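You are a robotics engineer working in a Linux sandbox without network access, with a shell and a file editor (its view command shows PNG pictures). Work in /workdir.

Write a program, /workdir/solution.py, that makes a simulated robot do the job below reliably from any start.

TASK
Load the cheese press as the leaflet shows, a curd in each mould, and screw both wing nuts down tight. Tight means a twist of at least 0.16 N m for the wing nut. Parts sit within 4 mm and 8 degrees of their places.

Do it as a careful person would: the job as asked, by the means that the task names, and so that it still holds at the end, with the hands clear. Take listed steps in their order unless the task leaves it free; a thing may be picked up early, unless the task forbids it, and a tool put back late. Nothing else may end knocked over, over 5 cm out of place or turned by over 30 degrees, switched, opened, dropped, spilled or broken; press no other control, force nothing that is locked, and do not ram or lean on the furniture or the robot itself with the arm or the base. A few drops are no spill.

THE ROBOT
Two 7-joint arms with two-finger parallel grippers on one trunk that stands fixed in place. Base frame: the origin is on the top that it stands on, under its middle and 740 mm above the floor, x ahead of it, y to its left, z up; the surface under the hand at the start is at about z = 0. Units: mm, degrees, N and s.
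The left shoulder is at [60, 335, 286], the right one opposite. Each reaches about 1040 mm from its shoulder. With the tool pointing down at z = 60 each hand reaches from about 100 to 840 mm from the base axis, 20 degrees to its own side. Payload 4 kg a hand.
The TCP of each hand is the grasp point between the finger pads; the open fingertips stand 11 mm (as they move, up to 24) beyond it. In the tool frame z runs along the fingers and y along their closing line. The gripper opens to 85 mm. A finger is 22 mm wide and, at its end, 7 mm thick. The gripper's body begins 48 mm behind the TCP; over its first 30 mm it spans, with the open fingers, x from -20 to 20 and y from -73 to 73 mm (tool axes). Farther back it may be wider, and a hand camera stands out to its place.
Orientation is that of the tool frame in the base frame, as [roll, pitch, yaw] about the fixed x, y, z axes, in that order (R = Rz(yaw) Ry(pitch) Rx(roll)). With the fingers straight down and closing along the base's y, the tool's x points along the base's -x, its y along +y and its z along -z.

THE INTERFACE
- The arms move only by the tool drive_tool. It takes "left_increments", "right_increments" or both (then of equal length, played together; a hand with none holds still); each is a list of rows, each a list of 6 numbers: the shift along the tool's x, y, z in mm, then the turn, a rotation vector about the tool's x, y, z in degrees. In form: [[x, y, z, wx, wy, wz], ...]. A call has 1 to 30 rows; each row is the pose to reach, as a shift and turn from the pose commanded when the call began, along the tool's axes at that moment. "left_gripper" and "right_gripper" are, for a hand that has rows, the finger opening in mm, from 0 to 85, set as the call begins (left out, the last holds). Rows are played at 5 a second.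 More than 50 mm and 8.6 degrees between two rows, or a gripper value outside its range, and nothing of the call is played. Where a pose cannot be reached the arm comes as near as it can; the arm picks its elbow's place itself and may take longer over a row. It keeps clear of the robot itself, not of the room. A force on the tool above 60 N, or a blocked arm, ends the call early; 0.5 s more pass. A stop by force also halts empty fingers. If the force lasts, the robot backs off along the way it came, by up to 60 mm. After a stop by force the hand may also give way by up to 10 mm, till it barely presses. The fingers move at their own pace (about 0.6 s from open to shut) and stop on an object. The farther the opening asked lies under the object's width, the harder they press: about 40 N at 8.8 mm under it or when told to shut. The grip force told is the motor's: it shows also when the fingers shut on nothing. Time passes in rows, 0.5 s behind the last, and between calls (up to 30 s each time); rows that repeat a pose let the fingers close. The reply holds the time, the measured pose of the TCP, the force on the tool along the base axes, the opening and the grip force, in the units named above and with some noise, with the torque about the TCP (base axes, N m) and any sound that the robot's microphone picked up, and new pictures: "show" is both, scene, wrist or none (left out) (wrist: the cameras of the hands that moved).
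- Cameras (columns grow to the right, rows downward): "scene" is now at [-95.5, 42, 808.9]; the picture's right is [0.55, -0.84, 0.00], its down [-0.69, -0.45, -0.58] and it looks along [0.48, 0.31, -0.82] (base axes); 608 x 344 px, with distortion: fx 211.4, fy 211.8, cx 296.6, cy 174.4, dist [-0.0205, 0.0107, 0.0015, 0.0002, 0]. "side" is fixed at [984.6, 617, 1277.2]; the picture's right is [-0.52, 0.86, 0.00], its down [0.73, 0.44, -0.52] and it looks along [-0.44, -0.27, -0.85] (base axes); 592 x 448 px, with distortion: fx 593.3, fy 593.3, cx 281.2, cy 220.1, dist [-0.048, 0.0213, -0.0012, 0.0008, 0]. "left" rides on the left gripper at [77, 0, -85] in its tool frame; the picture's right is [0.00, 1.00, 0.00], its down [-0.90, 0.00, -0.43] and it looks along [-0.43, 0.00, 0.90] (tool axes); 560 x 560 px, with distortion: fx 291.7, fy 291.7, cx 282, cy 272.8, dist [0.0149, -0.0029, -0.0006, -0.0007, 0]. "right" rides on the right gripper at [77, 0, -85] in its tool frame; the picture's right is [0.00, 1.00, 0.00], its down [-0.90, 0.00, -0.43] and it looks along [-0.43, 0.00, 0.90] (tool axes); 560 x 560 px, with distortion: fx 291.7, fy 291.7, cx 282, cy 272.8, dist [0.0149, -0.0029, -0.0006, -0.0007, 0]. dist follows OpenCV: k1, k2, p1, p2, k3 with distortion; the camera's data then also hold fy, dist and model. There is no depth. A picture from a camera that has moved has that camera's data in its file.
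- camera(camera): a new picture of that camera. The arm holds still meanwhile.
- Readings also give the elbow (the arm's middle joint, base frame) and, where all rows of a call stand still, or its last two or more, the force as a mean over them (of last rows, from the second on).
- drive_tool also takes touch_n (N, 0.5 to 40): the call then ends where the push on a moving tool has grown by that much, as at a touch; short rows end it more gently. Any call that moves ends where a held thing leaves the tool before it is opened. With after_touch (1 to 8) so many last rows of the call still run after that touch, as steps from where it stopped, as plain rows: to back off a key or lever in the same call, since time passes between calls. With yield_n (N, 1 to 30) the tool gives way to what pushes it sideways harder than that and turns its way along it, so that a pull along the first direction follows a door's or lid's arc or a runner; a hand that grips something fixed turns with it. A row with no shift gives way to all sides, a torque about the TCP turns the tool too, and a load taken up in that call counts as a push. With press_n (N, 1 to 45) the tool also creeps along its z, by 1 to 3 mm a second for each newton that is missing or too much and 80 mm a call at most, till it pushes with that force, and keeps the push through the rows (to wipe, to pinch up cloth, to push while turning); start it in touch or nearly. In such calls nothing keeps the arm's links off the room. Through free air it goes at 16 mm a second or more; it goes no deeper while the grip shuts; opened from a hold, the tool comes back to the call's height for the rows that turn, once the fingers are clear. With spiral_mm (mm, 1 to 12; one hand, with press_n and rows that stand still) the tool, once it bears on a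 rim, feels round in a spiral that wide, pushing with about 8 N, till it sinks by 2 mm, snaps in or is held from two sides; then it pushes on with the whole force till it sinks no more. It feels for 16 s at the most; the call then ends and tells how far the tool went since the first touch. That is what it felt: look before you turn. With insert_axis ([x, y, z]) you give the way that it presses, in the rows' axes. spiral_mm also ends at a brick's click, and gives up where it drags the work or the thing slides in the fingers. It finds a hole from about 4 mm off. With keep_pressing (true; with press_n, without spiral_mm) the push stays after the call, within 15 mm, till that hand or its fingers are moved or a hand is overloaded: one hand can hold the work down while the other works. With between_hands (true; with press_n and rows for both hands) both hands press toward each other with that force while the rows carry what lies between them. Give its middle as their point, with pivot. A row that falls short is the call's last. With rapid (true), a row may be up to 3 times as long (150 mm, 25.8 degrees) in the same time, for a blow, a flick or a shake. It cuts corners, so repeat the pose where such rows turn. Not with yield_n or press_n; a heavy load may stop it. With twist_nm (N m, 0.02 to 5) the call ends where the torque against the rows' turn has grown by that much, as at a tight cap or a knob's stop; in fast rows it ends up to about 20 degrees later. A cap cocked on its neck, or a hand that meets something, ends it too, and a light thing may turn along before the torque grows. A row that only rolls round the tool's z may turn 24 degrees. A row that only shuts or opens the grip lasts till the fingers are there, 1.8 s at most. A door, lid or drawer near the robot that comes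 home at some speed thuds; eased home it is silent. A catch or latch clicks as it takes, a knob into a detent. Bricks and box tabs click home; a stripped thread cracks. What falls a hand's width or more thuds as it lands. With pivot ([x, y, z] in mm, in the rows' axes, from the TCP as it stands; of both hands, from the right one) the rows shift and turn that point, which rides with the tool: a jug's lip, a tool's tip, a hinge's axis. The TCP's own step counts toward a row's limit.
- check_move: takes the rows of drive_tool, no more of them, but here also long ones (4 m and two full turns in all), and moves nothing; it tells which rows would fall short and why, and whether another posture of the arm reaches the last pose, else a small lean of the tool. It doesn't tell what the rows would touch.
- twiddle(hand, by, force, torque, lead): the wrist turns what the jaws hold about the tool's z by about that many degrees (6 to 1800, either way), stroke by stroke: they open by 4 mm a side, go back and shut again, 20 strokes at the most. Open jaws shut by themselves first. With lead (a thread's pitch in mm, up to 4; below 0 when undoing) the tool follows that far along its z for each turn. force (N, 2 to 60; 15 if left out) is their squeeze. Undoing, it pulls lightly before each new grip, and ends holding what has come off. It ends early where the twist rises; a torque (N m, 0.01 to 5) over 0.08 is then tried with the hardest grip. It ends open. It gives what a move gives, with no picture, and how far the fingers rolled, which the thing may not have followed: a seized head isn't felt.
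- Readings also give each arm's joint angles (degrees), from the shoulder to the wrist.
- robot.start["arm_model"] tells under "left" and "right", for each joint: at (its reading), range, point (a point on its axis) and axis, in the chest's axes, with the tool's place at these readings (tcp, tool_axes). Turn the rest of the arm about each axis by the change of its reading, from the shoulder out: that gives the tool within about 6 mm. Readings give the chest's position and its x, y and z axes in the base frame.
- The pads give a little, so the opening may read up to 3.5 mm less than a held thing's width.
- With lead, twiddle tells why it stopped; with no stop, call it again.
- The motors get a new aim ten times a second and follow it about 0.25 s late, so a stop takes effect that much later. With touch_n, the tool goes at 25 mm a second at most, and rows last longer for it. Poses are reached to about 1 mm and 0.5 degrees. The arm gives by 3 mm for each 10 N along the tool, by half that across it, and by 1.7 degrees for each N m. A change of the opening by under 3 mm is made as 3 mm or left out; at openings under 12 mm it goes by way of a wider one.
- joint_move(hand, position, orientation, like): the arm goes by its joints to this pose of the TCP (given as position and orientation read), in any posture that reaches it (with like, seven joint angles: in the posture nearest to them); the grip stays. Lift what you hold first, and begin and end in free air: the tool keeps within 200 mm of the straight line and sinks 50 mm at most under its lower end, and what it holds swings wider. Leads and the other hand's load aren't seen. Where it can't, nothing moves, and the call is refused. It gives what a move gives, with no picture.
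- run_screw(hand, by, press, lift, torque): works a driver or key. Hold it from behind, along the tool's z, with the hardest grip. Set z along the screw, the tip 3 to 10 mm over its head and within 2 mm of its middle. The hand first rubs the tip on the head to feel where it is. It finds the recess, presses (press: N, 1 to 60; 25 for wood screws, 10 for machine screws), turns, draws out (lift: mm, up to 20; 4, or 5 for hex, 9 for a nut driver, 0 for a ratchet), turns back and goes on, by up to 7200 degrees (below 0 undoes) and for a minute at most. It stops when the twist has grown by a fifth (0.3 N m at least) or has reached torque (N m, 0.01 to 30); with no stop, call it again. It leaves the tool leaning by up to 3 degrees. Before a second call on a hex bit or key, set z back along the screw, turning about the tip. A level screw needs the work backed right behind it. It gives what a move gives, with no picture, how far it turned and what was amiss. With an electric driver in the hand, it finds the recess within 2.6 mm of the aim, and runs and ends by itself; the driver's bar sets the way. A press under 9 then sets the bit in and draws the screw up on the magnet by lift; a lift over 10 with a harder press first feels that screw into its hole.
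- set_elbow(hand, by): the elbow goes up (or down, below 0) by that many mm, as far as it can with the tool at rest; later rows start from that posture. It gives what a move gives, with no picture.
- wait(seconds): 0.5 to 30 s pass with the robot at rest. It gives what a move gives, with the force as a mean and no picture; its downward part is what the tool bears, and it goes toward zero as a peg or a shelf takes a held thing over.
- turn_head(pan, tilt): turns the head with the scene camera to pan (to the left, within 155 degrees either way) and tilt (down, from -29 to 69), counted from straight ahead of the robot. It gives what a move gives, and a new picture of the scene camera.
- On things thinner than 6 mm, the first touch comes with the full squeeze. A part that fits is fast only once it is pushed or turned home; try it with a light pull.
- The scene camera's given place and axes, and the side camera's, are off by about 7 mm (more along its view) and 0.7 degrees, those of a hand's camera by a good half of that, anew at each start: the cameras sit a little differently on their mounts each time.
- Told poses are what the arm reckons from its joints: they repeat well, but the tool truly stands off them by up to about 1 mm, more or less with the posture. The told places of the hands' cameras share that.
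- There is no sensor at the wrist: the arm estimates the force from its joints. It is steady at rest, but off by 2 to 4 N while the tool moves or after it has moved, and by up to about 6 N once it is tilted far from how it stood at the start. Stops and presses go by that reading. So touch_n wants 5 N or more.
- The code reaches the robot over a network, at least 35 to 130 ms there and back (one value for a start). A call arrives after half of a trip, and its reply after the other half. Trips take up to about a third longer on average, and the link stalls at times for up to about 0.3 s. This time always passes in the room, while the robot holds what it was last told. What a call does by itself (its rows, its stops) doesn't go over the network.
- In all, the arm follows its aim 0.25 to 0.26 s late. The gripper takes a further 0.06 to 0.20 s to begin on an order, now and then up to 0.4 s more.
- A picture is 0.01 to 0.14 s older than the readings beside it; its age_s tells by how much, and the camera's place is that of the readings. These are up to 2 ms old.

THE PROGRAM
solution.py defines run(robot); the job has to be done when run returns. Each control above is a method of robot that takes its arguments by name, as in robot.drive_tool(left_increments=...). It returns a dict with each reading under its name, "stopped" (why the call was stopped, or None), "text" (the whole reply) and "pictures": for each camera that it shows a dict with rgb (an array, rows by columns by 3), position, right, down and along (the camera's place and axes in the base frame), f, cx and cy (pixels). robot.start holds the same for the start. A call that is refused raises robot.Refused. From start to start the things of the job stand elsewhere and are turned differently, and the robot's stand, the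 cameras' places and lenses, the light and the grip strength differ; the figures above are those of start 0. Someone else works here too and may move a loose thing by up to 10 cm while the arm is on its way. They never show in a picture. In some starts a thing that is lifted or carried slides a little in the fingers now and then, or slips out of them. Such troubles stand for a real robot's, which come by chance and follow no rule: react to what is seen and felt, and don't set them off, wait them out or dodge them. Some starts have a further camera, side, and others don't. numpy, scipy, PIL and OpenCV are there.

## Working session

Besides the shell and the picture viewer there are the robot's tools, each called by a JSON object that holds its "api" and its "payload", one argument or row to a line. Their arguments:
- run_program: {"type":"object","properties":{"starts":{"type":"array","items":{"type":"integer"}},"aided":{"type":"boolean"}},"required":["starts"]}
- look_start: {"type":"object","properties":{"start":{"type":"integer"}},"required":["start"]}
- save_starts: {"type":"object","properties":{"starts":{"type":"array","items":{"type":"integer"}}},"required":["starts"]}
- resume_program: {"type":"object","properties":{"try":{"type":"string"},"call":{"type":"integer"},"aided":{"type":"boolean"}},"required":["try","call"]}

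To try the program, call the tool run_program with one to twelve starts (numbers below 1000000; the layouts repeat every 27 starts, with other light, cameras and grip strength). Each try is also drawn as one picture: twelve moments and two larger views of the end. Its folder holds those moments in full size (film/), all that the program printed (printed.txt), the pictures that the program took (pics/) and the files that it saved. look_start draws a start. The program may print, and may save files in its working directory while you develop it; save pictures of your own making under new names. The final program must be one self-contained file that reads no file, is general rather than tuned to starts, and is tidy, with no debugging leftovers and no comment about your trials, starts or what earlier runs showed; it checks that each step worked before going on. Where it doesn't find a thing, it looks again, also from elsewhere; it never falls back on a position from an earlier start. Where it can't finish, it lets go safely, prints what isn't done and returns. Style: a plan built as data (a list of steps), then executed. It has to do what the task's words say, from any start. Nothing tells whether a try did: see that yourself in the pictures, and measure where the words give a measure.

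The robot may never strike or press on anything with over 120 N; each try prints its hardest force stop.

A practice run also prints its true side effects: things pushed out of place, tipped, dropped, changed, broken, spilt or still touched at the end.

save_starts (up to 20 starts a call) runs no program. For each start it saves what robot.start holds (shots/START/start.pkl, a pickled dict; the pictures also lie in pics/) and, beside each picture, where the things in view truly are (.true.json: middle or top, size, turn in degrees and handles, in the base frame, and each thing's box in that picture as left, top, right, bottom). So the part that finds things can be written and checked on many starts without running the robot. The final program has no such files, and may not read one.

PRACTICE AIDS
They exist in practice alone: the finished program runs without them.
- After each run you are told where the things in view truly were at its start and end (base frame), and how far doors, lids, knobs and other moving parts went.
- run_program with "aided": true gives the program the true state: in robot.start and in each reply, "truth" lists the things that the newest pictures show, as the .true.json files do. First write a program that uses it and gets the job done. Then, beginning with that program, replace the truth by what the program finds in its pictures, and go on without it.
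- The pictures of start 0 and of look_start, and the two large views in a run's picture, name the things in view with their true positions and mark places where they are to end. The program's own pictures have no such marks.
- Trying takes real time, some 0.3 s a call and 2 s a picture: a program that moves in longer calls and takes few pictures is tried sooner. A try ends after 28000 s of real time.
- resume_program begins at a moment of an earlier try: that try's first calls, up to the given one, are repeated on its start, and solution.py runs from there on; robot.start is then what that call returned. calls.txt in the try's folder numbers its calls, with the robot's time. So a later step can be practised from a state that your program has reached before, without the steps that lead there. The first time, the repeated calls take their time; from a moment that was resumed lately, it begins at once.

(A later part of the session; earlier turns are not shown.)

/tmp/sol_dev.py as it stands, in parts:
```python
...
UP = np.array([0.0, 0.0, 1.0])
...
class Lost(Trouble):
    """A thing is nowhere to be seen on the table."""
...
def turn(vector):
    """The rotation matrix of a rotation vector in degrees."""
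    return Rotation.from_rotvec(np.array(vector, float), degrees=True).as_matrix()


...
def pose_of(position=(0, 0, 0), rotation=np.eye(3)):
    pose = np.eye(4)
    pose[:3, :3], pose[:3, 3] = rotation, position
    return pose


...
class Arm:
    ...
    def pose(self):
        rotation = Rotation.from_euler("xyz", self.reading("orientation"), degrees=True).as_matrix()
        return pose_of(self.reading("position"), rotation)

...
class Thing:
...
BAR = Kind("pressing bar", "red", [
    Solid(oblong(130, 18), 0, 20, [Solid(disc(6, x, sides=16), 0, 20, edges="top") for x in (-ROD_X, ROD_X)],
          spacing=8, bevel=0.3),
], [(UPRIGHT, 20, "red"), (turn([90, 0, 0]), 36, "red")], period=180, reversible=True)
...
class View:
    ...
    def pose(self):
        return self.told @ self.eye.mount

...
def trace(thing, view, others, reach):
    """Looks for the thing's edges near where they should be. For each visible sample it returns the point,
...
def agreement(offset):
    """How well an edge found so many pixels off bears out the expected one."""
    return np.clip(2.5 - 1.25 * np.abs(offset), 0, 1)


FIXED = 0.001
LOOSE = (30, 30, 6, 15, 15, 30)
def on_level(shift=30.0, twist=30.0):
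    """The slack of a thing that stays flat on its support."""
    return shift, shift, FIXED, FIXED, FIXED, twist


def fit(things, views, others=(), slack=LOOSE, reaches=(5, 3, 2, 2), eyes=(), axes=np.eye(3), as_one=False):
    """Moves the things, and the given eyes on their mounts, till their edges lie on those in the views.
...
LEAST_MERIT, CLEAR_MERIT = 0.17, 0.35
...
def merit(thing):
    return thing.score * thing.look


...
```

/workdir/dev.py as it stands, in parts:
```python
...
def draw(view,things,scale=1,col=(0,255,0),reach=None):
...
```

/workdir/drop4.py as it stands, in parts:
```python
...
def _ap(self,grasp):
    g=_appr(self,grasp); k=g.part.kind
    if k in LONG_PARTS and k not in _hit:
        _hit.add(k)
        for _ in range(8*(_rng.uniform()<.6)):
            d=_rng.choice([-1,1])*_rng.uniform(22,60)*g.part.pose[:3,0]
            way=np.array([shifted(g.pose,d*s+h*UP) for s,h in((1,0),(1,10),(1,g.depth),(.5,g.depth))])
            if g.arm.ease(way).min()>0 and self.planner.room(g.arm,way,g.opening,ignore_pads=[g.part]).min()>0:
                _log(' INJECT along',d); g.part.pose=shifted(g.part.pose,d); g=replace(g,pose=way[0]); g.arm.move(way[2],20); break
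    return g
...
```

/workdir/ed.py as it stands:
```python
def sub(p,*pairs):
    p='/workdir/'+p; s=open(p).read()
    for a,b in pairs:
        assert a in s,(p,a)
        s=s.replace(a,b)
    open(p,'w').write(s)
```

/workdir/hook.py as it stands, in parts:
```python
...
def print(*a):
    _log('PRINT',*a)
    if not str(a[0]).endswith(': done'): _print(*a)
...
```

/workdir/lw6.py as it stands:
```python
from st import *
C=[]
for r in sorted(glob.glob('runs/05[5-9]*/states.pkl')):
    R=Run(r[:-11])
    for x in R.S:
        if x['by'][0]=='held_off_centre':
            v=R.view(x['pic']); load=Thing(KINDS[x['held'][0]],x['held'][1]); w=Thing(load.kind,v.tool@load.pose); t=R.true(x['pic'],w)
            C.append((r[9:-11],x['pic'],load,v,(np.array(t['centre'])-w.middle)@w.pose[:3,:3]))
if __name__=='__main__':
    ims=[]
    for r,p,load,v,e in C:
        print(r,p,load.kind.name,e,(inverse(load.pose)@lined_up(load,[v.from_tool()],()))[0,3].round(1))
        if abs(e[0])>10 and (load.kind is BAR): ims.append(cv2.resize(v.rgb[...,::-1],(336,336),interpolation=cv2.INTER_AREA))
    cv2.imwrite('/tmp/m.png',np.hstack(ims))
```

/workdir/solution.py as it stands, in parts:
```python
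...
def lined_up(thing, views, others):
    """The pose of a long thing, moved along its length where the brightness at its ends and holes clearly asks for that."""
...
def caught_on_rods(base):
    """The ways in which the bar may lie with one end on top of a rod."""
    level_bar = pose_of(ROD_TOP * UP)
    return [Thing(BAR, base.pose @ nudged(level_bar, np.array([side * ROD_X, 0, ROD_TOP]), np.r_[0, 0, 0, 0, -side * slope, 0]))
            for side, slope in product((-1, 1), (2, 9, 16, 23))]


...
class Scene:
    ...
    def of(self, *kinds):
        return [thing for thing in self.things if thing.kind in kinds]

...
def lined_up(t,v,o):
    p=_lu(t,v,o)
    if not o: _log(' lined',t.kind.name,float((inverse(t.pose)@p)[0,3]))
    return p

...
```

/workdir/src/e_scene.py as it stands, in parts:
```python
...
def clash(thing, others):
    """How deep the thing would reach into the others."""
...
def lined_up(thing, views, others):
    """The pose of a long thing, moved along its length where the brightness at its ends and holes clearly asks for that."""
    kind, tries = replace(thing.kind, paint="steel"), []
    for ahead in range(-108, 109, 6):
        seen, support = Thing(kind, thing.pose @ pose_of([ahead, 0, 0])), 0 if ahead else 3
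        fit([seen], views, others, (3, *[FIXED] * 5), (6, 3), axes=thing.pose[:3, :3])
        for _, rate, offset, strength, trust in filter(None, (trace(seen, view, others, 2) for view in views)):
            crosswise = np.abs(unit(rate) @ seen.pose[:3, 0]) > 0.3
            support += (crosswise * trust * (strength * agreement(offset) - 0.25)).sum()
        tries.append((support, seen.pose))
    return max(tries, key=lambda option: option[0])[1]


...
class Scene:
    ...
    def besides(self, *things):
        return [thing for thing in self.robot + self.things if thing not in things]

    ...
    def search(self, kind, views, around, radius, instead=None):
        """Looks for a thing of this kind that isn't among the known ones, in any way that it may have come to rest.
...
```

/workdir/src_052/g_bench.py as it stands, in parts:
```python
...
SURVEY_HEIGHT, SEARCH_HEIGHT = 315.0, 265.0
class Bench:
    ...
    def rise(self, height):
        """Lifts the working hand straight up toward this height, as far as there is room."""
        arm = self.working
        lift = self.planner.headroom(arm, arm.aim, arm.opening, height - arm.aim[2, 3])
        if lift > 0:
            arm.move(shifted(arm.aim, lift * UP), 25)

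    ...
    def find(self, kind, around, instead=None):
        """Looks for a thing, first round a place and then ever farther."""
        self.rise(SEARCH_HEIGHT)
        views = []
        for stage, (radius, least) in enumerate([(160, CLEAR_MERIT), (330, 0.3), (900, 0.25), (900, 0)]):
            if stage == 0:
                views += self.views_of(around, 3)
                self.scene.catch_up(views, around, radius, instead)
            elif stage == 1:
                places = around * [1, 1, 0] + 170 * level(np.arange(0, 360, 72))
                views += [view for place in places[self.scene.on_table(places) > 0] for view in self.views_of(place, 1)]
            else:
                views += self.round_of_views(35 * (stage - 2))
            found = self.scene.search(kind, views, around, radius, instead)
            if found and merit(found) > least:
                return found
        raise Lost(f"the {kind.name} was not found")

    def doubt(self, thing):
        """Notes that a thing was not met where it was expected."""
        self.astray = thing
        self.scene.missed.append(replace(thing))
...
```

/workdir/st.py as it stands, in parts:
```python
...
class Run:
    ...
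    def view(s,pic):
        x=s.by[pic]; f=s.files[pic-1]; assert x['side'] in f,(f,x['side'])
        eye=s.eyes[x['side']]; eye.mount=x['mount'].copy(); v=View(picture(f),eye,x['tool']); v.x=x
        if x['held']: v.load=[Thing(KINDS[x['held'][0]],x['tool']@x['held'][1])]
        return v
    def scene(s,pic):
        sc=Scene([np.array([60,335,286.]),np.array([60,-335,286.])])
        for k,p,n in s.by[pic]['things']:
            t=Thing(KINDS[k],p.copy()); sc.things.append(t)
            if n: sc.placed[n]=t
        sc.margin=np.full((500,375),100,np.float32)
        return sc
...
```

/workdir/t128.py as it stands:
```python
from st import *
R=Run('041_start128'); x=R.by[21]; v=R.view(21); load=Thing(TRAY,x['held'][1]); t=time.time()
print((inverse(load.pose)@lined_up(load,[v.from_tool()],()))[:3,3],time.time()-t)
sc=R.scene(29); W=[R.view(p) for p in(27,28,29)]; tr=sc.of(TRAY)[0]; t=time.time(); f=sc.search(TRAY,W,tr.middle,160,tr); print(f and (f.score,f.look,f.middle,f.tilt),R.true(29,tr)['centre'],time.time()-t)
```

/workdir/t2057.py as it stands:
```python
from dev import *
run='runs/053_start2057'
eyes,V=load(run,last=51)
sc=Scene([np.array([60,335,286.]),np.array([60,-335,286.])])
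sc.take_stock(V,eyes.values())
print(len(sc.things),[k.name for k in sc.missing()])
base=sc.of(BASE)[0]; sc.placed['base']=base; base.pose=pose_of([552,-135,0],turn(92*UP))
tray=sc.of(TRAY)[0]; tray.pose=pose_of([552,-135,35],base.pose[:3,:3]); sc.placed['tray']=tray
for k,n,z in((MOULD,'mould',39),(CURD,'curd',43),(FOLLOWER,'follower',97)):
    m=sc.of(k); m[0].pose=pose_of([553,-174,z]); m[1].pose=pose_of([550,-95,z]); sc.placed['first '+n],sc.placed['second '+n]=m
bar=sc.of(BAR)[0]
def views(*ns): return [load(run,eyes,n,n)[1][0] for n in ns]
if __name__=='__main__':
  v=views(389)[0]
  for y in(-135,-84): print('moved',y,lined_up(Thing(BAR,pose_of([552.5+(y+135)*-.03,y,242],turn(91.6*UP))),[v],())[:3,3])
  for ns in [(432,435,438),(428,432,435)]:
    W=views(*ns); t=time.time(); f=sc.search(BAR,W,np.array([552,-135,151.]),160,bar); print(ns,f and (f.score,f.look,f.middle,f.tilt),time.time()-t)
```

```bash
cd /workdir && python - <<'E'
from ed import sub
sub('src/e_scene.py',
("0 if ahead else 3","0 if ahead else 2"),
("(3, *[FIXED] * 5), (6, 3), axes","(3, 0.3, *[FIXED] * 4), (10, 5, 3), axes"),
("trace(seen, view, others, 2) for","trace(seen, view, others, 4) for"),
("agreement(offset) - 0.25","agreement(offset / 2) - 0.35"))
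E
python lw6.py | awk '{print $NF}' | tr '\n' ' '; python t2057.py; python t128.py; cat > t170.py <<'E'
from st import *
R=Run('055_start170'); sc=R.scene(72); bar=Thing(BAR,pose_of([293,212,217],turn(-96*UP))); ims=[]
for p in range(65,73):
    v=R.view(p); b=replace(bar); fit([b],[v],sc.besides(),on_level(.3,.3),(4,3,2)); print(p,round(b.score,2),round(b.sight),v.pose[:3,3])
    ims.append(cv2.resize(draw(v,[b],2),(336,336),interpolation=cv2.INTER_AREA))
cv2.imwrite('/tmp/m.png',np.vstack([np.hstack(ims[:4]),np.hstack(ims[4:])]))
for n in(68,73):
    W=[R.view(p) for p in range(65,n)]; b=replace(bar); fit([b],W,sc.besides(),LOOSE,(4,3,2)); print(b.score,b.middle,clash(b,sc.besides()))
    f=sc.search(BAR,W,bar.middle,160); print(f and (f.score,f.look,f.middle,f.tilt))
E
python t170.py
```

```text
-29.4 -0.6 1.1 -55.1 -0.2 0.1 0.2 50.1 -0.1 -37.4 0.7 0.3 50.6 0.2 -30.0 0.1 -0.3 48.4 0.1 0.0 0.0 -0.0 0.6 50.8 1.0 50.3 -0.5 43.5 -0.3 -0.1 5.4 18 []
moved -135 [551.2  -82.86 242.  ]
moved -84 [551.19 -82.88 242.  ]
(432, 435, 438) (np.float64(0.8814467532712665), np.float64(0.776948378852457), array([ 546.3 , -121.59,  183.83]), 25.82835579315293) 26.45212197303772
(428, 432, 435) (np.float64(0.9170995163159654), np.float64(0.8410715228269777), array([ 546.75, -122.09,  184.53]), 26.25554052459244) 24.779783725738525
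[28.39 -0.1  -0.  ] 0.11315131187438965
(np.float64(0.8851246187358923), np.float64(0.7834455906923588), array([422.45, 146.65,  32.08]), 22.30915194653616) [423.0, 146.0, 33.0] 11.958775758743286
65 0.78 77 [299.44 173.55 372.95]
66 0.67 71 [378.68 357.8  350.19]
67 0.73 66 [161.83 320.93 357.98]
68 0.49 12 [457.64 247.68 380.95]
69 0.47 55 [369.44 237.87 389.37]
70 0.13 57 [261.77 221.68 389.16]
71 0.15 4 [121.06 123.37 381.46]
72 0.74 55 [183.77 108.13 358.89]
0.6702297230062256 [292.75 211.07 227.75] -1.0
(np.float64(0.6841873740468659), np.float64(0.468112362805146), array([292.82, 210.79, 228.69]), 0.8164077964561258)
0.4476836165618221 [293.19 211.38 228.01] -1.0
None
```

View /tmp/m.png

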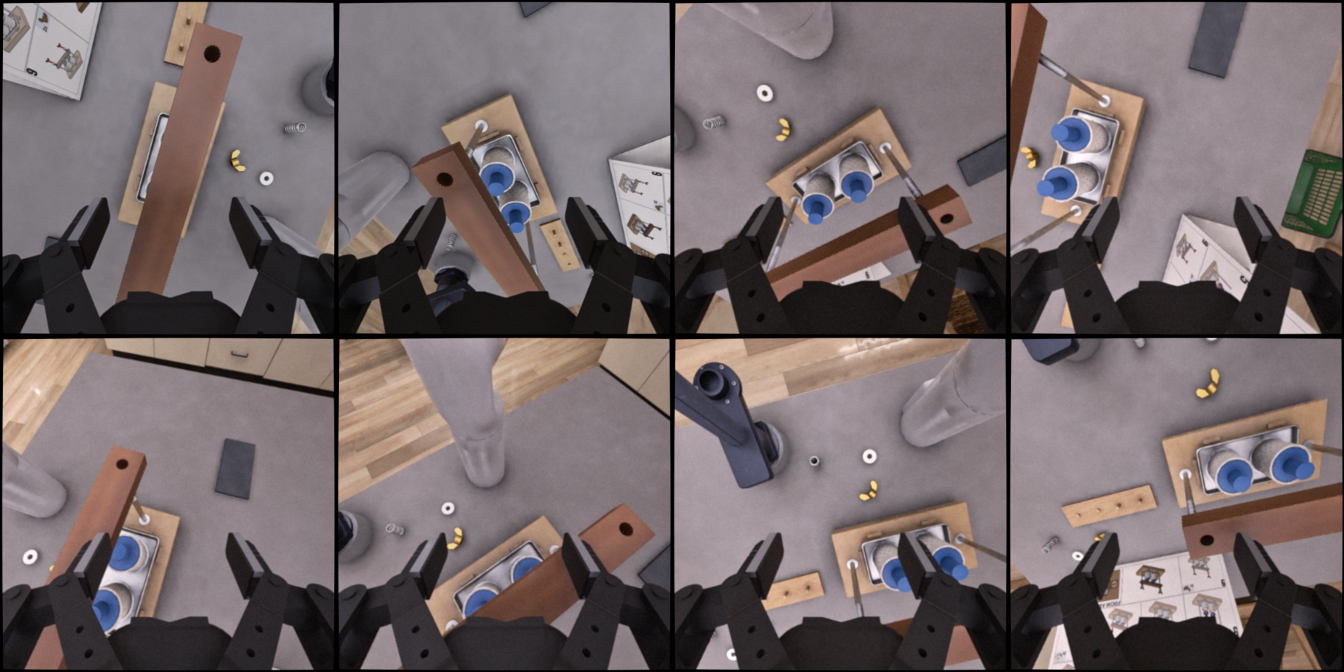

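```bash
cd /workdir && python - <<'E'
from ed import sub
sub('src/g_bench.py',
('''first round a place and then ever farther."""
        self.rise(SEARCH_HEIGHT)
        views = []
''','''first round a place and then ever farther. A faint find has to do where no clear one turns up."""
        self.rise(SEARCH_HEIGHT)
        views, faint = [], None
'''),
('''                return found
        raise Lost(f"the {kind.name} was not found")
''','''                return found
            faint = found or faint
        if not faint or merit(faint) < LEAST_MERIT:
            raise Lost(f"the {kind.name} was not found")
        return faint
'''))
sub('drop4.py',("_rng.uniform()<.6","_rng.uniform()<.3 or k is BAR"))
E
./build.sh hook.py drop4.py && python -c "import solution" && echo ok
```

```text
ok
```

{"api": "run_program", "payload": {
  "starts": [170,173,175,176,178,179,180],
  "aided": true
}}

```text
start 170: the program ran to its end; ended at 582 s after 343 calls; force stops 0; side effects: none; picture: runs/056_start170/film.png
truly, at the start (base frame, mm): cheese press base middle [292.0, 203.0, 109.0], turned -96.0 degrees; whey tray middle [220.0, 533.0, 10.0], turned 9.0 degrees; pressing bar middle [208.0, -101.0, 10.0], turned -90.0 degrees; cheese mould middle [624.0, 488.0, 35.0], turned 84.0 degrees; fresh curd middle [453.0, 273.0, 27.0], turned 155.0 degrees; cheese follower middle [575.0, 247.0, 22.0], turned 58.0 degrees; coil spring middle [340.0, -272.0, 20.0], turned 164.0 degrees; thick washer middle [401.0, -241.0, 4.0], turned -29.0 degrees; cheese mould middle [506.0, 673.0, 35.0], turned -72.0 degrees; fresh curd middle [429.0, 190.0, 27.0], turned -101.0 degrees; cheese follower middle [383.0, 417.0, 22.0], turned -85.0 degrees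; coil spring middle [59.0, 92.0, 20.0], turned 49.0 degrees; thick washer middle [85.0, 202.0, 4.0], turned 114.0 degrees; wing nut middle [155.0, 177.0, 10.0], turned -59.0 degrees; wing nut middle [373.0, -158.0, 10.0], turned 121.0 degrees; leaflet middle [570.0, -107.0, 133.0], turned -96.0 degrees
truly, at the end (base frame, mm): cheese press base middle [291.0, 204.0, 109.0], turned -96.0 degrees; whey tray middle [291.0, 203.0, 45.0], turned -96.0 degrees; pressing bar middle [291.0, 204.0, 151.0], turned -96.0 degrees; cheese mould middle [295.0, 243.0, 74.0], turned 40.0 degrees; fresh curd middle [288.0, 162.0, 70.0], turned 135.0 degrees; cheese follower middle [295.0, 243.0, 119.0], turned 47.0 degrees; coil spring middle [340.0, -272.0, 20.0], turned 164.0 degrees; thick washer middle [401.0, -241.0, 4.0], turned -29.0 degrees; cheese mould middle [287.0, 163.0, 74.0], turned -140.0 degrees; fresh curd middle [295.0, 242.0, 70.0], turned -86.0 degrees; cheese follower middle [287.0, 163.0, 119.0], turned -158.0 degrees; coil spring middle [59.0, 92.0, 20.0], turned 49.0 degrees; thick washer middle [85.0, 202.0, 4.0], turned 114.0 degrees; wing nut middle [155.0, 177.0, 10.0], turned -59.0 degrees; wing nut middle [373.0, -158.0, 10.0], turned 121.0 degrees; slate board middle [496.0, 494.0, 4.0], turned -95.0 degrees
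fit the bar: the fingers did not get the right hold of it
The press is loaded and both wing nuts are tight.

start 173: the program ran to its end; ended at 765 s after 406 calls; force stops 0; side effects: none; picture: runs/056_start173/film.png
truly, at the start (base frame, mm): cheese press base middle [525.0, -132.0, 109.0], turned -108.0 degrees; whey tray middle [246.0, -74.0, 10.0], turned -13.0 degrees; pressing bar middle [815.0, -207.0, 10.0], turned -16.0 degrees; cheese mould middle [45.0, 133.0, 35.0], turned 28.0 degrees; fresh curd middle [535.0, 99.0, 27.0], turned 170.0 degrees; cheese follower middle [247.0, 44.0, 22.0], turned 163.0 degrees; coil spring middle [666.0, -21.0, 20.0], turned -45.0 degrees; thick washer middle [761.0, -104.0, 12.0], turned 29.0 degrees; cheese mould middle [86.0, -49.0, 35.0], turned -9.0 degrees; fresh curd middle [312.0, -262.0, 27.0], turned -74.0 degrees; cheese follower middle [457.0, 115.0, 22.0], turned 37.0 degrees; coil spring middle [813.0, 1.0, 20.0], turned 48.0 degrees; thick washer middle [652.0, -241.0, 4.0], turned 137.0 degrees; wing nut middle [786.0, -338.0, 10.0], turned -178.0 degrees; wing nut middle [957.0, -110.0, 10.0], turned 103.0 degrees; slate board middle [240.0, 135.0, 4.0], turned -12.0 degrees
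truly, at the end (base frame, mm): cheese press base middle [525.0, -132.0, 109.0], turned -108.0 degrees; whey tray middle [526.0, -132.0, 45.0], turned -108.0 degrees; pressing bar middle [523.0, -140.0, 227.0], turned 72.0 degrees; cheese mould middle [538.0, -94.0, 74.0], turned -39.0 degrees; fresh curd middle [539.0, -94.0, 70.0], turned 151.0 degrees; cheese follower middle [538.0, -94.0, 119.0], turned 129.0 degrees; coil spring middle [666.0, -21.0, 20.0], turned -45.0 degrees; thick washer middle [761.0, -104.0, 12.0], turned 29.0 degrees; cheese mould middle [515.0, -170.0, 74.0], turned 97.0 degrees; fresh curd middle [515.0, -169.0, 70.0], turned -50.0 degrees; cheese follower middle [515.0, -170.0, 119.0], turned 8.0 degrees; coil spring middle [813.0, 1.0, 20.0], turned 48.0 degrees; thick washer middle [652.0, -241.0, 4.0], turned 137.0 degrees; wing nut middle [786.0, -338.0, 10.0], turned -178.0 degrees; wing nut middle [957.0, -110.0, 10.0], turned 103.0 degrees
fit the bar: the fingers did not get the right hold of it
fit the bar: injected
Stopped: the pressing bar was not found. Not done: fit the bar.

start 175: the program ran to its end; ended at 616 s after 366 calls; force stops 0; side effects: none; picture: runs/056_start175/film.png
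truly, at the start (base frame, mm): cheese press base middle [317.0, 182.0, 109.0], turned -87.0 degrees; whey tray middle [145.0, 515.0, 10.0], turned 164.0 degrees; pressing bar middle [273.0, -132.0, 10.0], turned -88.0 degrees; cheese mould middle [360.0, 522.0, 35.0], turned -93.0 degrees; fresh curd middle [471.0, 214.0, 27.0], turned -26.0 degrees; cheese follower middle [213.0, 394.0, 22.0], turned -131.0 degrees; coil spring middle [452.0, 125.0, 20.0], turned -38.0 degrees; thick washer middle [469.0, -195.0, 4.0], turned 97.0 degrees; cheese mould middle [508.0, 331.0, 35.0], turned -136.0 degrees; fresh curd middle [359.0, 403.0, 27.0], turned 48.0 degrees; cheese follower middle [156.0, 99.0, 22.0], turned -72.0 degrees; coil spring middle [455.0, 69.0, 20.0], turned -66.0 degrees; thick washer middle [192.0, -124.0, 4.0], turned 27.0 degrees; wing nut middle [84.0, -10.0, 10.0], turned 95.0 degrees; wing nut middle [422.0, -144.0, 10.0], turned -5.0 degrees; peg board middle [341.0, -131.0, 12.0], turned -88.0 degrees
truly, at the end (base frame, mm): cheese press base middle [318.0, 187.0, 109.0], turned -87.0 degrees; whey tray middle [318.0, 186.0, 45.0], turned 93.0 degrees; pressing bar middle [318.0, 188.0, 151.0], turned -87.0 degrees; cheese mould middle [316.0, 227.0, 74.0], turned -157.0 degrees; fresh curd middle [319.0, 147.0, 70.0], turned -50.0 degrees; cheese follower middle [316.0, 227.0, 119.0], turned -138.0 degrees; coil spring middle [452.0, 125.0, 20.0], turned -38.0 degrees; thick washer middle [469.0, -195.0, 4.0], turned 97.0 degrees; cheese mould middle [321.0, 147.0, 74.0], turned -171.0 degrees; fresh curd middle [317.0, 228.0, 70.0], turned 5.0 degrees; cheese follower middle [321.0, 147.0, 119.0], turned -102.0 degrees; coil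 spring middle [455.0, 69.0, 20.0], turned -66.0 degrees; thick washer middle [192.0, -124.0, 4.0], turned 27.0 degrees; wing nut middle [84.0, -10.0, 10.0], turned 95.0 degrees; wing nut middle [422.0, -144.0, 10.0], turned -5.0 degrees; slate board middle [464.0, 478.0, 4.0], turned -88.0 degrees
fit the bar: the fingers did not get the right hold of it
The press is loaded and both wing nuts are tight.

start 176: the program ran to its end; ended at 943 s after 503 calls; force stops 0; side effects: none; picture: runs/056_start176/film.png
truly, at the start (base frame, mm): cheese press base middle [265.0, -132.0, 109.0], turned -79.0 degrees; whey tray middle [86.0, 164.0, 10.0], turned 23.0 degrees; pressing bar middle [228.0, -554.0, 10.0], turned -100.0 degrees; cheese mould middle [218.0, 344.0, 35.0], turned -67.0 degrees; fresh curd middle [344.0, 308.0, 27.0], turned 95.0 degrees; cheese follower middle [497.0, -98.0, 22.0], turned 158.0 degrees; coil spring middle [297.0, -309.0, 20.0], turned -87.0 degrees; thick washer middle [433.0, -440.0, 4.0], turned 11.0 degrees; cheese mould middle [498.0, 23.0, 35.0], turned 23.0 degrees; fresh curd middle [291.0, 110.0, 27.0], turned -101.0 degrees; cheese follower middle [95.0, -63.0, 22.0], turned 72.0 degrees; coil spring middle [506.0, -602.0, 20.0], turned -84.0 degrees; thick washer middle [325.0, -537.0, 8.0], turned 129.0 degrees; wing nut middle [444.0, -525.0, 10.0], turned 108.0 degrees; wing nut middle [464.0, -362.0, 10.0], turned -118.0 degrees; slate board middle [372.0, 168.0, 4.0], turned -79.0 degrees
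truly, at the end (base frame, mm): cheese press base middle [263.0, -131.0, 109.0], turned -81.0 degrees; whey tray middle [263.0, -131.0, 45.0], turned 99.0 degrees; pressing bar middle [253.0, -134.0, 212.0], turned -76.0 degrees; cheese mould middle [257.0, -91.0, 74.0], turned -63.0 degrees; fresh curd middle [257.0, -90.0, 70.0], turned 93.0 degrees; cheese follower middle [269.0, -170.0, 119.0], turned 129.0 degrees; coil spring middle [297.0, -309.0, 20.0], turned -87.0 degrees; thick washer middle [433.0, -440.0, 4.0], turned 11.0 degrees; cheese mould middle [269.0, -170.0, 74.0], turned -8.0 degrees; fresh curd middle [269.0, -170.0, 70.0], turned -128.0 degrees; cheese follower middle [257.0, -90.0, 119.0], turned 128.0 degrees; coil spring middle [506.0, -602.0, 20.0], turned -84.0 degrees; thick washer middle [325.0, -537.0, 8.0], turned 129.0 degrees; wing nut middle [444.0, -525.0, 10.0], turned 108.0 degrees; wing nut middle [464.0, -362.0, 10.0], turned -118.0 degrees; peg board middle [350.0, -453.0, 12.0], turned -79.0 degrees
fit the first follower: it slipped out of the fingers
fit the bar: the fingers did not get the right hold of it
Stopped: the pressing bar was not found. Not done: fit the bar.

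start 178: the program ran to its end; ended at 655 s after 402 calls; force stops 0; side effects: none; picture: runs/056_start178/film.png
truly, at the start (base frame, mm): cheese press base middle [338.0, 130.0, 109.0], turned -104.0 degrees; whey tray middle [336.0, 411.0, 10.0], turned -3.0 degrees; pressing bar middle [214.0, -190.0, 10.0], turned -103.0 degrees; cheese mould middle [430.0, 526.0, 35.0], turned 103.0 degrees; fresh curd middle [530.0, 138.0, 27.0], turned -88.0 degrees; cheese follower middle [511.0, 433.0, 22.0], turned -153.0 degrees; coil spring middle [465.0, 45.0, 20.0], turned -149.0 degrees; thick washer middle [158.0, 65.0, 4.0], turned 157.0 degrees; cheese mould middle [266.0, 574.0, 35.0], turned -47.0 degrees; fresh curd middle [573.0, 301.0, 35.0], turned -145.0 degrees; cheese follower middle [187.0, 147.0, 22.0], turned 44.0 degrees; coil spring middle [552.0, 14.0, 20.0], turned -109.0 degrees; thick washer middle [94.0, -204.0, 4.0], turned -33.0 degrees; wing nut middle [409.0, -100.0, 10.0], turned 12.0 degrees; wing nut middle [335.0, -330.0, 10.0], turned -126.0 degrees; slate board middle [608.0, 355.0, 4.0], turned -90.0 degrees
truly, at the end (base frame, mm): cheese press base middle [338.0, 130.0, 109.0], turned -104.0 degrees; whey tray middle [338.0, 130.0, 45.0], turned -104.0 degrees; pressing bar middle [339.0, 131.0, 151.0], turned -104.0 degrees; cheese mould middle [329.0, 92.0, 74.0], turned 31.0 degrees; fresh curd middle [328.0, 92.0, 70.0], turned -108.0 degrees; cheese follower middle [348.0, 169.0, 119.0], turned 166.0 degrees; coil spring middle [465.0, 45.0, 20.0], turned -149.0 degrees; thick washer middle [158.0, 65.0, 4.0], turned 157.0 degrees; cheese mould middle [348.0, 169.0, 74.0], turned -125.0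 degrees; fresh curd middle [347.0, 169.0, 70.0], turned -175.0 degrees; cheese follower middle [329.0, 92.0, 119.0], turned 18.0 degrees; coil spring middle [552.0, 14.0, 20.0], turned -109.0 degrees; thick washer middle [94.0, -204.0, 4.0], turned -33.0 degrees; wing nut middle [409.0, -100.0, 10.0], turned 12.0 degrees; wing nut middle [335.0, -330.0, 10.0], turned -126.0 degrees
fit the tray: the fingers did not get the right hold of it
fit the bar: the fingers did not get the right hold of it
fit the bar: injected
The press is loaded and both wing nuts are tight.

start 179: the program ran to its end; ended at 661 s after 396 calls; force stops 0; side effects: none; picture: runs/056_start179/film.png
truly, at the start (base frame, mm): cheese press base middle [367.0, -173.0, 109.0], turned -79.0 degrees; whey tray middle [184.0, 127.0, 10.0], turned -130.0 degrees; pressing bar middle [324.0, -533.0, 10.0], turned -82.0 degrees; cheese mould middle [426.0, 290.0, 35.0], turned -143.0 degrees; fresh curd middle [399.0, 87.0, 27.0], turned 26.0 degrees; cheese follower middle [201.0, -69.0, 22.0], turned -71.0 degrees; coil spring middle [228.0, -332.0, 20.0], turned 136.0 degrees; thick washer middle [545.0, -153.0, 4.0], turned 160.0 degrees; cheese mould middle [461.0, 183.0, 35.0], turned -166.0 degrees; fresh curd middle [628.0, 103.0, 27.0], turned -66.0 degrees; cheese follower middle [571.0, -227.0, 22.0], turned -171.0 degrees; coil spring middle [203.0, -175.0, 20.0], turned -40.0 degrees; thick washer middle [459.0, -468.0, 4.0], turned 134.0 degrees; wing nut middle [468.0, -642.0, 10.0], turned 70.0 degrees; wing nut middle [153.0, -305.0, 10.0], turned -66.0 degrees; slate board middle [563.0, 146.0, 4.0], turned -90.0 degrees
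truly, at the end (base frame, mm): cheese press base middle [364.0, -170.0, 109.0], turned -78.0 degrees; whey tray middle [364.0, -170.0, 45.0], turned -78.0 degrees; pressing bar middle [364.0, -169.0, 151.0], turned -78.0 degrees; cheese mould middle [356.0, -131.0, 74.0], turned 170.0 degrees; fresh curd middle [373.0, -208.0, 70.0], turned 0.0 degrees; cheese follower middle [356.0, -131.0, 119.0], turned -57.0 degrees; coil spring middle [228.0, -332.0, 20.0], turned 136.0 degrees; thick washer middle [545.0, -153.0, 4.0], turned 160.0 degrees; cheese mould middle [373.0, -209.0, 74.0], turned 163.0 degrees; fresh curd middle [355.0, -130.0, 70.0], turned -101.0 degrees; cheese follower middle [373.0, -209.0, 119.0], turned -161.0 degrees; coil spring middle [203.0, -175.0, 20.0], turned -40.0 degrees; thick washer middle [459.0, -468.0, 4.0], turned 134.0 degrees; wing nut middle [468.0, -642.0, 10.0], turned 70.0 degrees; wing nut middle [153.0, -305.0, 10.0], turned -66.0 degrees; peg board middle [392.0, -474.0, 12.0], turned -86.0 degrees
fit the tray: the fingers did not get the right hold of it
fit the bar: the fingers did not get the right hold of it
The press is loaded and both wing nuts are tight.

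start 180: the program ran to its end; ended at 862 s after 498 calls; force stops 0; side effects: none; picture: runs/056_start180/film.png
truly, at the start (base frame, mm): cheese press base middle [267.0, 216.0, 109.0], turned 104.0 degrees; whey tray middle [203.0, 460.0, 10.0], turned 179.0 degrees; pressing bar middle [240.0, -152.0, 10.0], turned -93.0 degrees; cheese mould middle [404.0, 523.0, 35.0], turned 169.0 degrees; fresh curd middle [644.0, 504.0, 31.0], turned -170.0 degrees; cheese follower middle [451.0, 277.0, 22.0], turned -97.0 degrees; coil spring middle [363.0, 23.0, 20.0], turned -11.0 degrees; thick washer middle [433.0, 156.0, 4.0], turned 171.0 degrees; cheese mould middle [275.0, 619.0, 35.0], turned -154.0 degrees; fresh curd middle [552.0, 385.0, 33.0], turned 135.0 degrees; cheese follower middle [528.0, 129.0, 22.0], turned 57.0 degrees; coil spring middle [171.0, 7.0, 20.0], turned -149.0 degrees; thick washer middle [396.0, -294.0, 4.0], turned 172.0 degrees; wing nut middle [406.0, -38.0, 10.0], turned 87.0 degrees; wing nut middle [422.0, 100.0, 10.0], turned -104.0 degrees; slate board middle [591.0, 455.0, 4.0], turned -81.0 degrees
truly, at the end (base frame, mm): cheese press base middle [267.0, 216.0, 109.0], turned 104.0 degrees; whey tray middle [268.0, 215.0, 45.0], turned -76.0 degrees; pressing bar middle [266.0, 216.0, 151.0], turned -76.0 degrees; cheese mould middle [258.0, 253.0, 74.0], turned 123.0 degrees; fresh curd middle [276.0, 178.0, 70.0], turned 71.0 degrees; cheese follower middle [258.0, 253.0, 119.0], turned -77.0 degrees; coil spring middle [363.0, 23.0, 20.0], turned -11.0 degrees; thick washer middle [433.0, 156.0, 4.0], turned 171.0 degrees; cheese mould middle [277.0, 177.0, 74.0], turned 123.0 degrees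; fresh curd middle [259.0, 251.0, 70.0], turned 117.0 degrees; cheese follower middle [277.0, 177.0, 119.0], turned 48.0 degrees; coil spring middle [171.0, 7.0, 20.0], turned -149.0 degrees; thick washer middle [396.0, -294.0, 4.0], turned 172.0 degrees; wing nut middle [406.0, -38.0, 10.0], turned 87.0 degrees; wing nut middle [422.0, 100.0, 10.0], turned -104.0 degrees
fit the bar: the fingers did not get the right hold of it
fit the bar: it does not sit at its place
The press is loaded and both wing nuts are tight.
```

```bash
cd /workdir && cp final_052.py solution.py; for s in 173 176; do echo == $s; awk '/INJECT (on|tw)/{p=1} p' runs/056_start$s/log.txt | grep -v "stop stopped\|press True" | cut -c1-150 | head -24; done; cat > t173.py <<'E'
from st import *
ims=[]
for run in('056_start173','056_start176'):
    R=Run(run); P=[x['pic'] for x in R.S if x['by'][:2]==['views_of','find']][-8:]; P=[p for p in P if p>P[-1]-8]; sc=R.scene(P[0])
    t=[t for t in R.by[P[0]]['truth'] if t['name']=='pressing bar'][0]; print(P,t)
    for p in P[:4]: ims.append(cv2.resize(R.view(p).rgb[...,::-1],(336,336),interpolation=cv2.INTER_AREA))
    W=[R.view(p) for p in P[:3]]; others=sc.besides(*sc.of(BAR))
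    for g in caught_on_rods(sc.placed['base']):
        fit([g],W,others,LOOSE,(16,10,6,4,3,2)); s0=g.score; g.pose=lined_up(g,W,others); fit([g],W,others,LOOSE,(4,3,2)); print(round(s0,2),round(g.score,2),g.middle,round(g.tilt))
cv2.imwrite('/tmp/m.png',np.vstack([np.hstack(ims[:4]),np.hstack(ims[4:])]))
E
python t173.py
```

```text
== 173
[310 p56 497s]  INJECT on rods 0.99
[314 p56 502s] PRINT fit the bar: injected
[315 p56 504s] ===== fit the bar
[330 p59 534s]  search pressing bar 3 160 None
[345 p64 574s]  search pressing bar 8 330 None
[383 p80 668s]  search pressing bar 24 900 None
[405 p89 733s]  search pressing bar 33 900 None
[405 p89 733s] PRINT Stopped: the pressing bar was not found. Not done: fit the bar.
[406 p89 765s] END cpu 326.03
== 176
[356 p64 584s]  INJECT twist
[361 p64 593s]  lower {'slowly': 10} 45.78 F [0.4, 0.4, 1.5]
[363 p64 601s]  lower {'slowly': 5} 43.78 F [2.6, 0.4, -5.2]
[365 p64 609s]  lower {'slowly': 5} 43.78 F [1.4, 0.3, -0.2]
[365 p64 609s]  OFFER failed
[369 p65 614s]  seated 1 0.36 [ 0.5 -0.   0. ] err [  7.3   3.6 -64. ] ttilt 7 dyaw -0.4
[372 p65 619s]  lower {} 61.07 F [1.4, 0.1, 1.0]
[375 p66 628s]  seated 1 0.36 [-1.6 -0.7 -0. ] err [  7.2   2.9 -62. ] ttilt 9 dyaw -1.0
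[378 p66 633s]  lower {} 60.87 F [0.4, -0.1, 1.0]
[381 p67 641s]  seated 1 0.33 [-2.3 -0.7 -0. ] err [  7.4   2.8 -62. ] ttilt 9 dyaw -0.6
[384 p67 647s]  lower {} 60.77 F [0.4, -0.3, 1.6]
[387 p68 655s]  seated 1 0.29 [-3.  -0.3 -0. ] err [  6.7   3.2 -62. ] ttilt 9 dyaw -1.2
[390 p68 661s]  lower {} 60.57 F [1.4, 0.4, 0.7]
[393 p69 669s]  seated 1 0.16 [-2.3 -0.4 -0. ] err [  8.3   3.9 -62. ] ttilt 10 dyaw 0.4
[396 p69 675s]  lower {} 60.37 F [1.1, 0.2, 1.4]
[399 p70 683s]  seated 1 0.02 [0.4 0.5 0. ] err [ 11.8   4.7 -61. ] ttilt 10 dyaw -1.5
[405 p72 689s]  seated 3 0.04 [ 0.2  0.  -0. ] err [ 11.4   4.6 -61. ] ttilt 10 dyaw -1.2
[405 p72 689s]  askew 0.16 [-5.3 -3.9  2.1] 30.40
[415 p75 701s]  search pressing bar 3 160 None
[431 p80 740s]  search pressing bar 8 330 None
[470 p96 836s]  search pressing bar 24 900 None
[502 p110 912s]  search pressing bar 38 900 None
[502 p110 912s] PRINT Stopped: the pressing bar was not found. Not done: fit the bar.
[503 p110 943s] END cpu 317.38
[57, 58, 59, 60, 61, 62, 63, 64] {'name': 'pressing bar', 'centre': [523.0, -140.0, 227.0], 'size': [260.0, 36.0, 20.0], 'yaw': 72.0, 'tilt': 0, 'foot_top_z': [217.0, 237.0]}
0.42 0.46 [ 524.69 -138.9   226.8 ] 2
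0.11 0.12 [ 499.94 -219.8   225.93] 11
0.11 0.13 [ 524.84 -144.06  200.8 ] 16
0.09 0.09 [ 527.09 -135.71  183.41] 22
0.43 0.49 [ 525.03 -139.32  226.84] 3
0.19 0.24 [ 527.98 -139.62  210.56] 11
0.14 0.16 [ 528.48 -132.65  194.63] 17
0.15 0.15 [ 528.91 -127.49  182.62] 23
[73, 74, 75, 76, 77, 78, 79, 80] {'name': 'pressing bar', 'centre': [253.0, -134.0, 212.0], 'size': [260.0, 36.0, 20.0], 'yaw': -76.0, 'tilt': 10, 'foot_top_z': [185.0, 240.0]}
0.1 0.08 [ 266.75 -152.51  222.21] 2
0.12 0.07 [ 268.67 -165.43  212.19] 8
0.11 0.1 [ 268.64 -172.04  205.61] 15
0.09 0.08 [ 268.2  -169.38  193.65] 21
0.11 0.12 [ 263.67 -128.12  221.22] 5
0.24 0.25 [ 264.97 -131.24  214.05] 8
0.11 0.13 [ 273.64 -171.61  179.2 ] 20
0.1 0.08 [249.74 -57.46 208.83] 25
```

View /tmp/m.png

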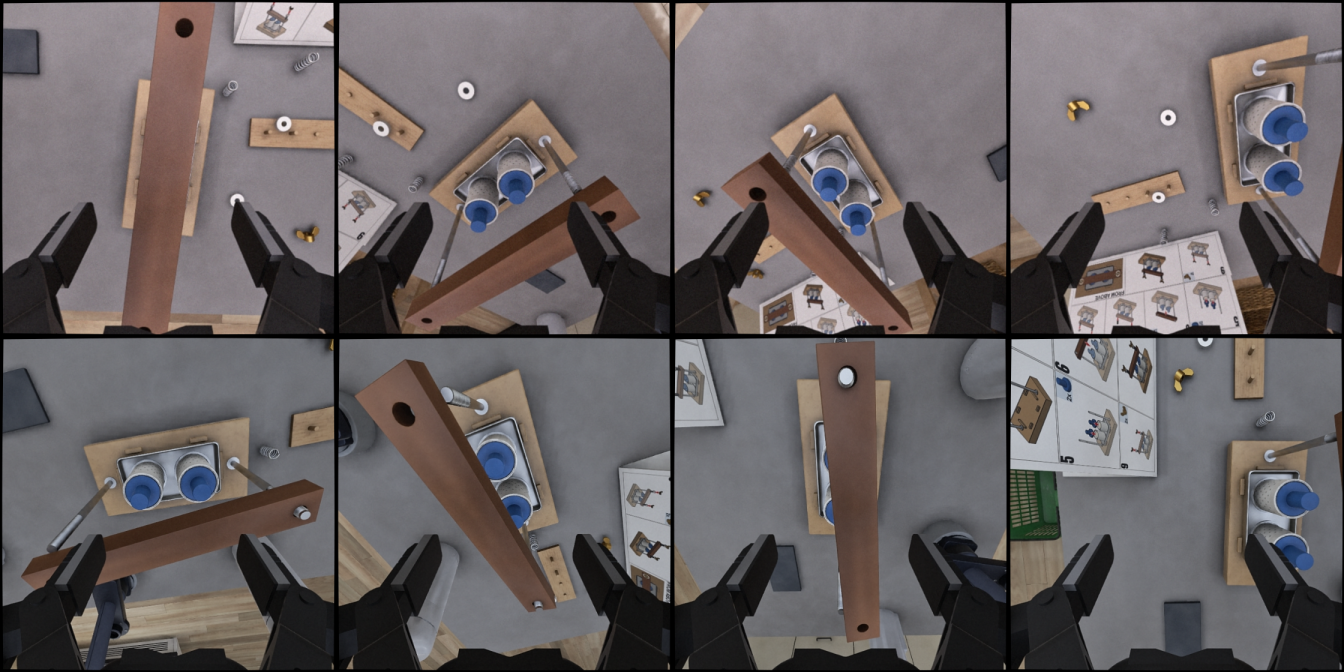

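```bash
cd /workdir && ls && wc -l src/*.py solution.py && cat build.sh && diff -r src src_052 | head -300
```

```text
bm.py
bs.py
build.sh
cal1.py
cam.py
cc.py
cg.py
crops.py
cu.py
dbg1.py
dbg2.py
dev.py
drop.py
drop2.py
drop3.py
drop4.py
e1.py
ed.py
ex.py
exlib.py
exp1.py
exp2.py
exp3.py
exp4.py
exp5.py
final_048.py
final_052.py
force.py
fw.py
gl.py
gl2.py
gp.py
hook.py
ih.py
ih2.py
ih3.py
inject.py
ins.py
lay.py
lay2.py
lg.sh
lw.py
lw2.py
lw3.py
lw4.py
lw5.py
lw6.py
lw7.py
mo.py
mont.py
mv.py
off.py
ok.py
par.sh
pics
resume.py
rf.py
runs
shots
sl.py
solution.py
src
src_039
src_048
src_052
src_old22
st.py
start0
stat1.py
stat2.py
sv.py
t109.py
t128.py
t141.py
t170.py
t173.py
t2.py
t2020.py
t2057.py
t3.py
t_survey.py
tcu.py
tp1.py
tp2.py
tp3.py
tr.py
tse.py
tsp.py
tsp2.py
tsp3.py
tsp4.py
tv1.py
tv2.py
tv3.py
tv4.py
tv5.py
tv6.py
tv7.py
tv8.py
tz.py
ud.py
v
   127 src/a_head.py
   227 src/b_arm.py
   231 src/c_shapes.py
   334 src/d_vision.py
   333 src/e_scene.py
   660 src/f_plan.py
   166 src/g_bench.py
   388 src/h_job.py
  2427 solution.py
  4893 total
#!/bin/sh
# build.sh [extra files]: concatenates the sources into solution.py
cd /workdir && cat src/*.py "$@" > solution.py
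diff -r src/d_vision.py src_052/d_vision.py
281,285d280
< def agreement(offset):
<     """How well an edge found so many pixels off bears out the expected one."""
<     return np.clip(2.5 - 1.25 * np.abs(offset), 0, 1)
< 
< 
324c319
<                 agreed += (strength * trust * agreement(offset)).sum()
---
>                 agreed += (strength * trust * np.clip(2.5 - 1.25 * np.abs(offset), 0, 1)).sum()
diff -r src/e_scene.py src_052/e_scene.py
49,61d48
< def lined_up(thing, views, others):
<     """The pose of a long thing, moved along its length where the brightness at its ends and holes clearly asks for that."""
<     kind, tries = replace(thing.kind, paint="steel"), []
<     for ahead in range(-108, 109, 6):
<         seen, support = Thing(kind, thing.pose @ pose_of([ahead, 0, 0])), 0 if ahead else 2
<         fit([seen], views, others, (3, 0.3, *[FIXED] * 4), (10, 5, 3), axes=thing.pose[:3, :3])
<         for _, rate, offset, strength, trust in filter(None, (trace(seen, view, others, 4) for view in views)):
<             crosswise = np.abs(unit(rate) @ seen.pose[:3, 0]) > 0.3
<             support += (crosswise * trust * (strength * agreement(offset / 2) - 0.35)).sum()
<         tries.append((support, seen.pose))
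<     return max(tries, key=lambda option: option[0])[1]
< 
< 
135,141d121
< def caught_on_rods(base):
<     """The ways in which the bar may lie with one end on top of a rod."""
<     level_bar = pose_of(ROD_TOP * UP)
<     return [Thing(BAR, base.pose @ nudged(level_bar, np.array([side * ROD_X, 0, ROD_TOP]), np.r_[0, 0, 0, 0, -side * slope, 0]))
<             for side, slope in product((-1, 1), (2, 9, 16, 23))]
< 
< 
147d126
<     guesses += [guess for other in others if kind is BAR and other.kind is BASE for guess in caught_on_rods(other)]
149,153c128
<         views = [view for view in chart.views if view.shows(guess.corners).any()]
<         fit([guess], views, others, LOOSE, (16, 10, 6, 4, 3, 2))
<         if guess.score > 0.5:
<             guess.pose = lined_up(guess, views, others)
<             fit([guess], views, others, LOOSE, (4, 3, 2))
---
>         fit([guess], [view for view in chart.views if view.shows(guess.corners).any()], others, LOOSE, (16, 10, 6, 4, 3, 2))
diff -r src/g_bench.py src_052/g_bench.py
128c128
<         """Looks for a thing, first round a place and then ever farther. A faint find has to do where no clear one turns up."""
---
>         """Looks for a thing, first round a place and then ever farther."""
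130c130
<         views, faint = [], None
---
>         views = []
143,146c143
<             faint = found or faint
<         if not faint or merit(faint) < LEAST_MERIT:
<             raise Lost(f"the {kind.name} was not found")
<         return faint
---
>         raise Lost(f"the {kind.name} was not found")
diff -r src/h_job.py src_052/h_job.py
40,44d39
<     def held_off_centre(self):
<         """Whether a long part is seen to lie farther along in the fingers than was meant."""
<         load = self.grasp.load
<         return np.linalg.norm((lined_up(load, [self.look().from_tool()], ()) - load.pose)[:3, 3]) > 10
< 
77d71
<         in_doubt = grasp.part.kind in LONG_PARTS and grasp.part is not self.vouched
90c84
<             if self.holding() and not (in_doubt and self.held_off_centre()):
---
>             if self.holding():
97c91
<         raise Trouble("the fingers did not get the right hold of it")
---
>         raise Trouble("the fingers did not get hold of it")
```

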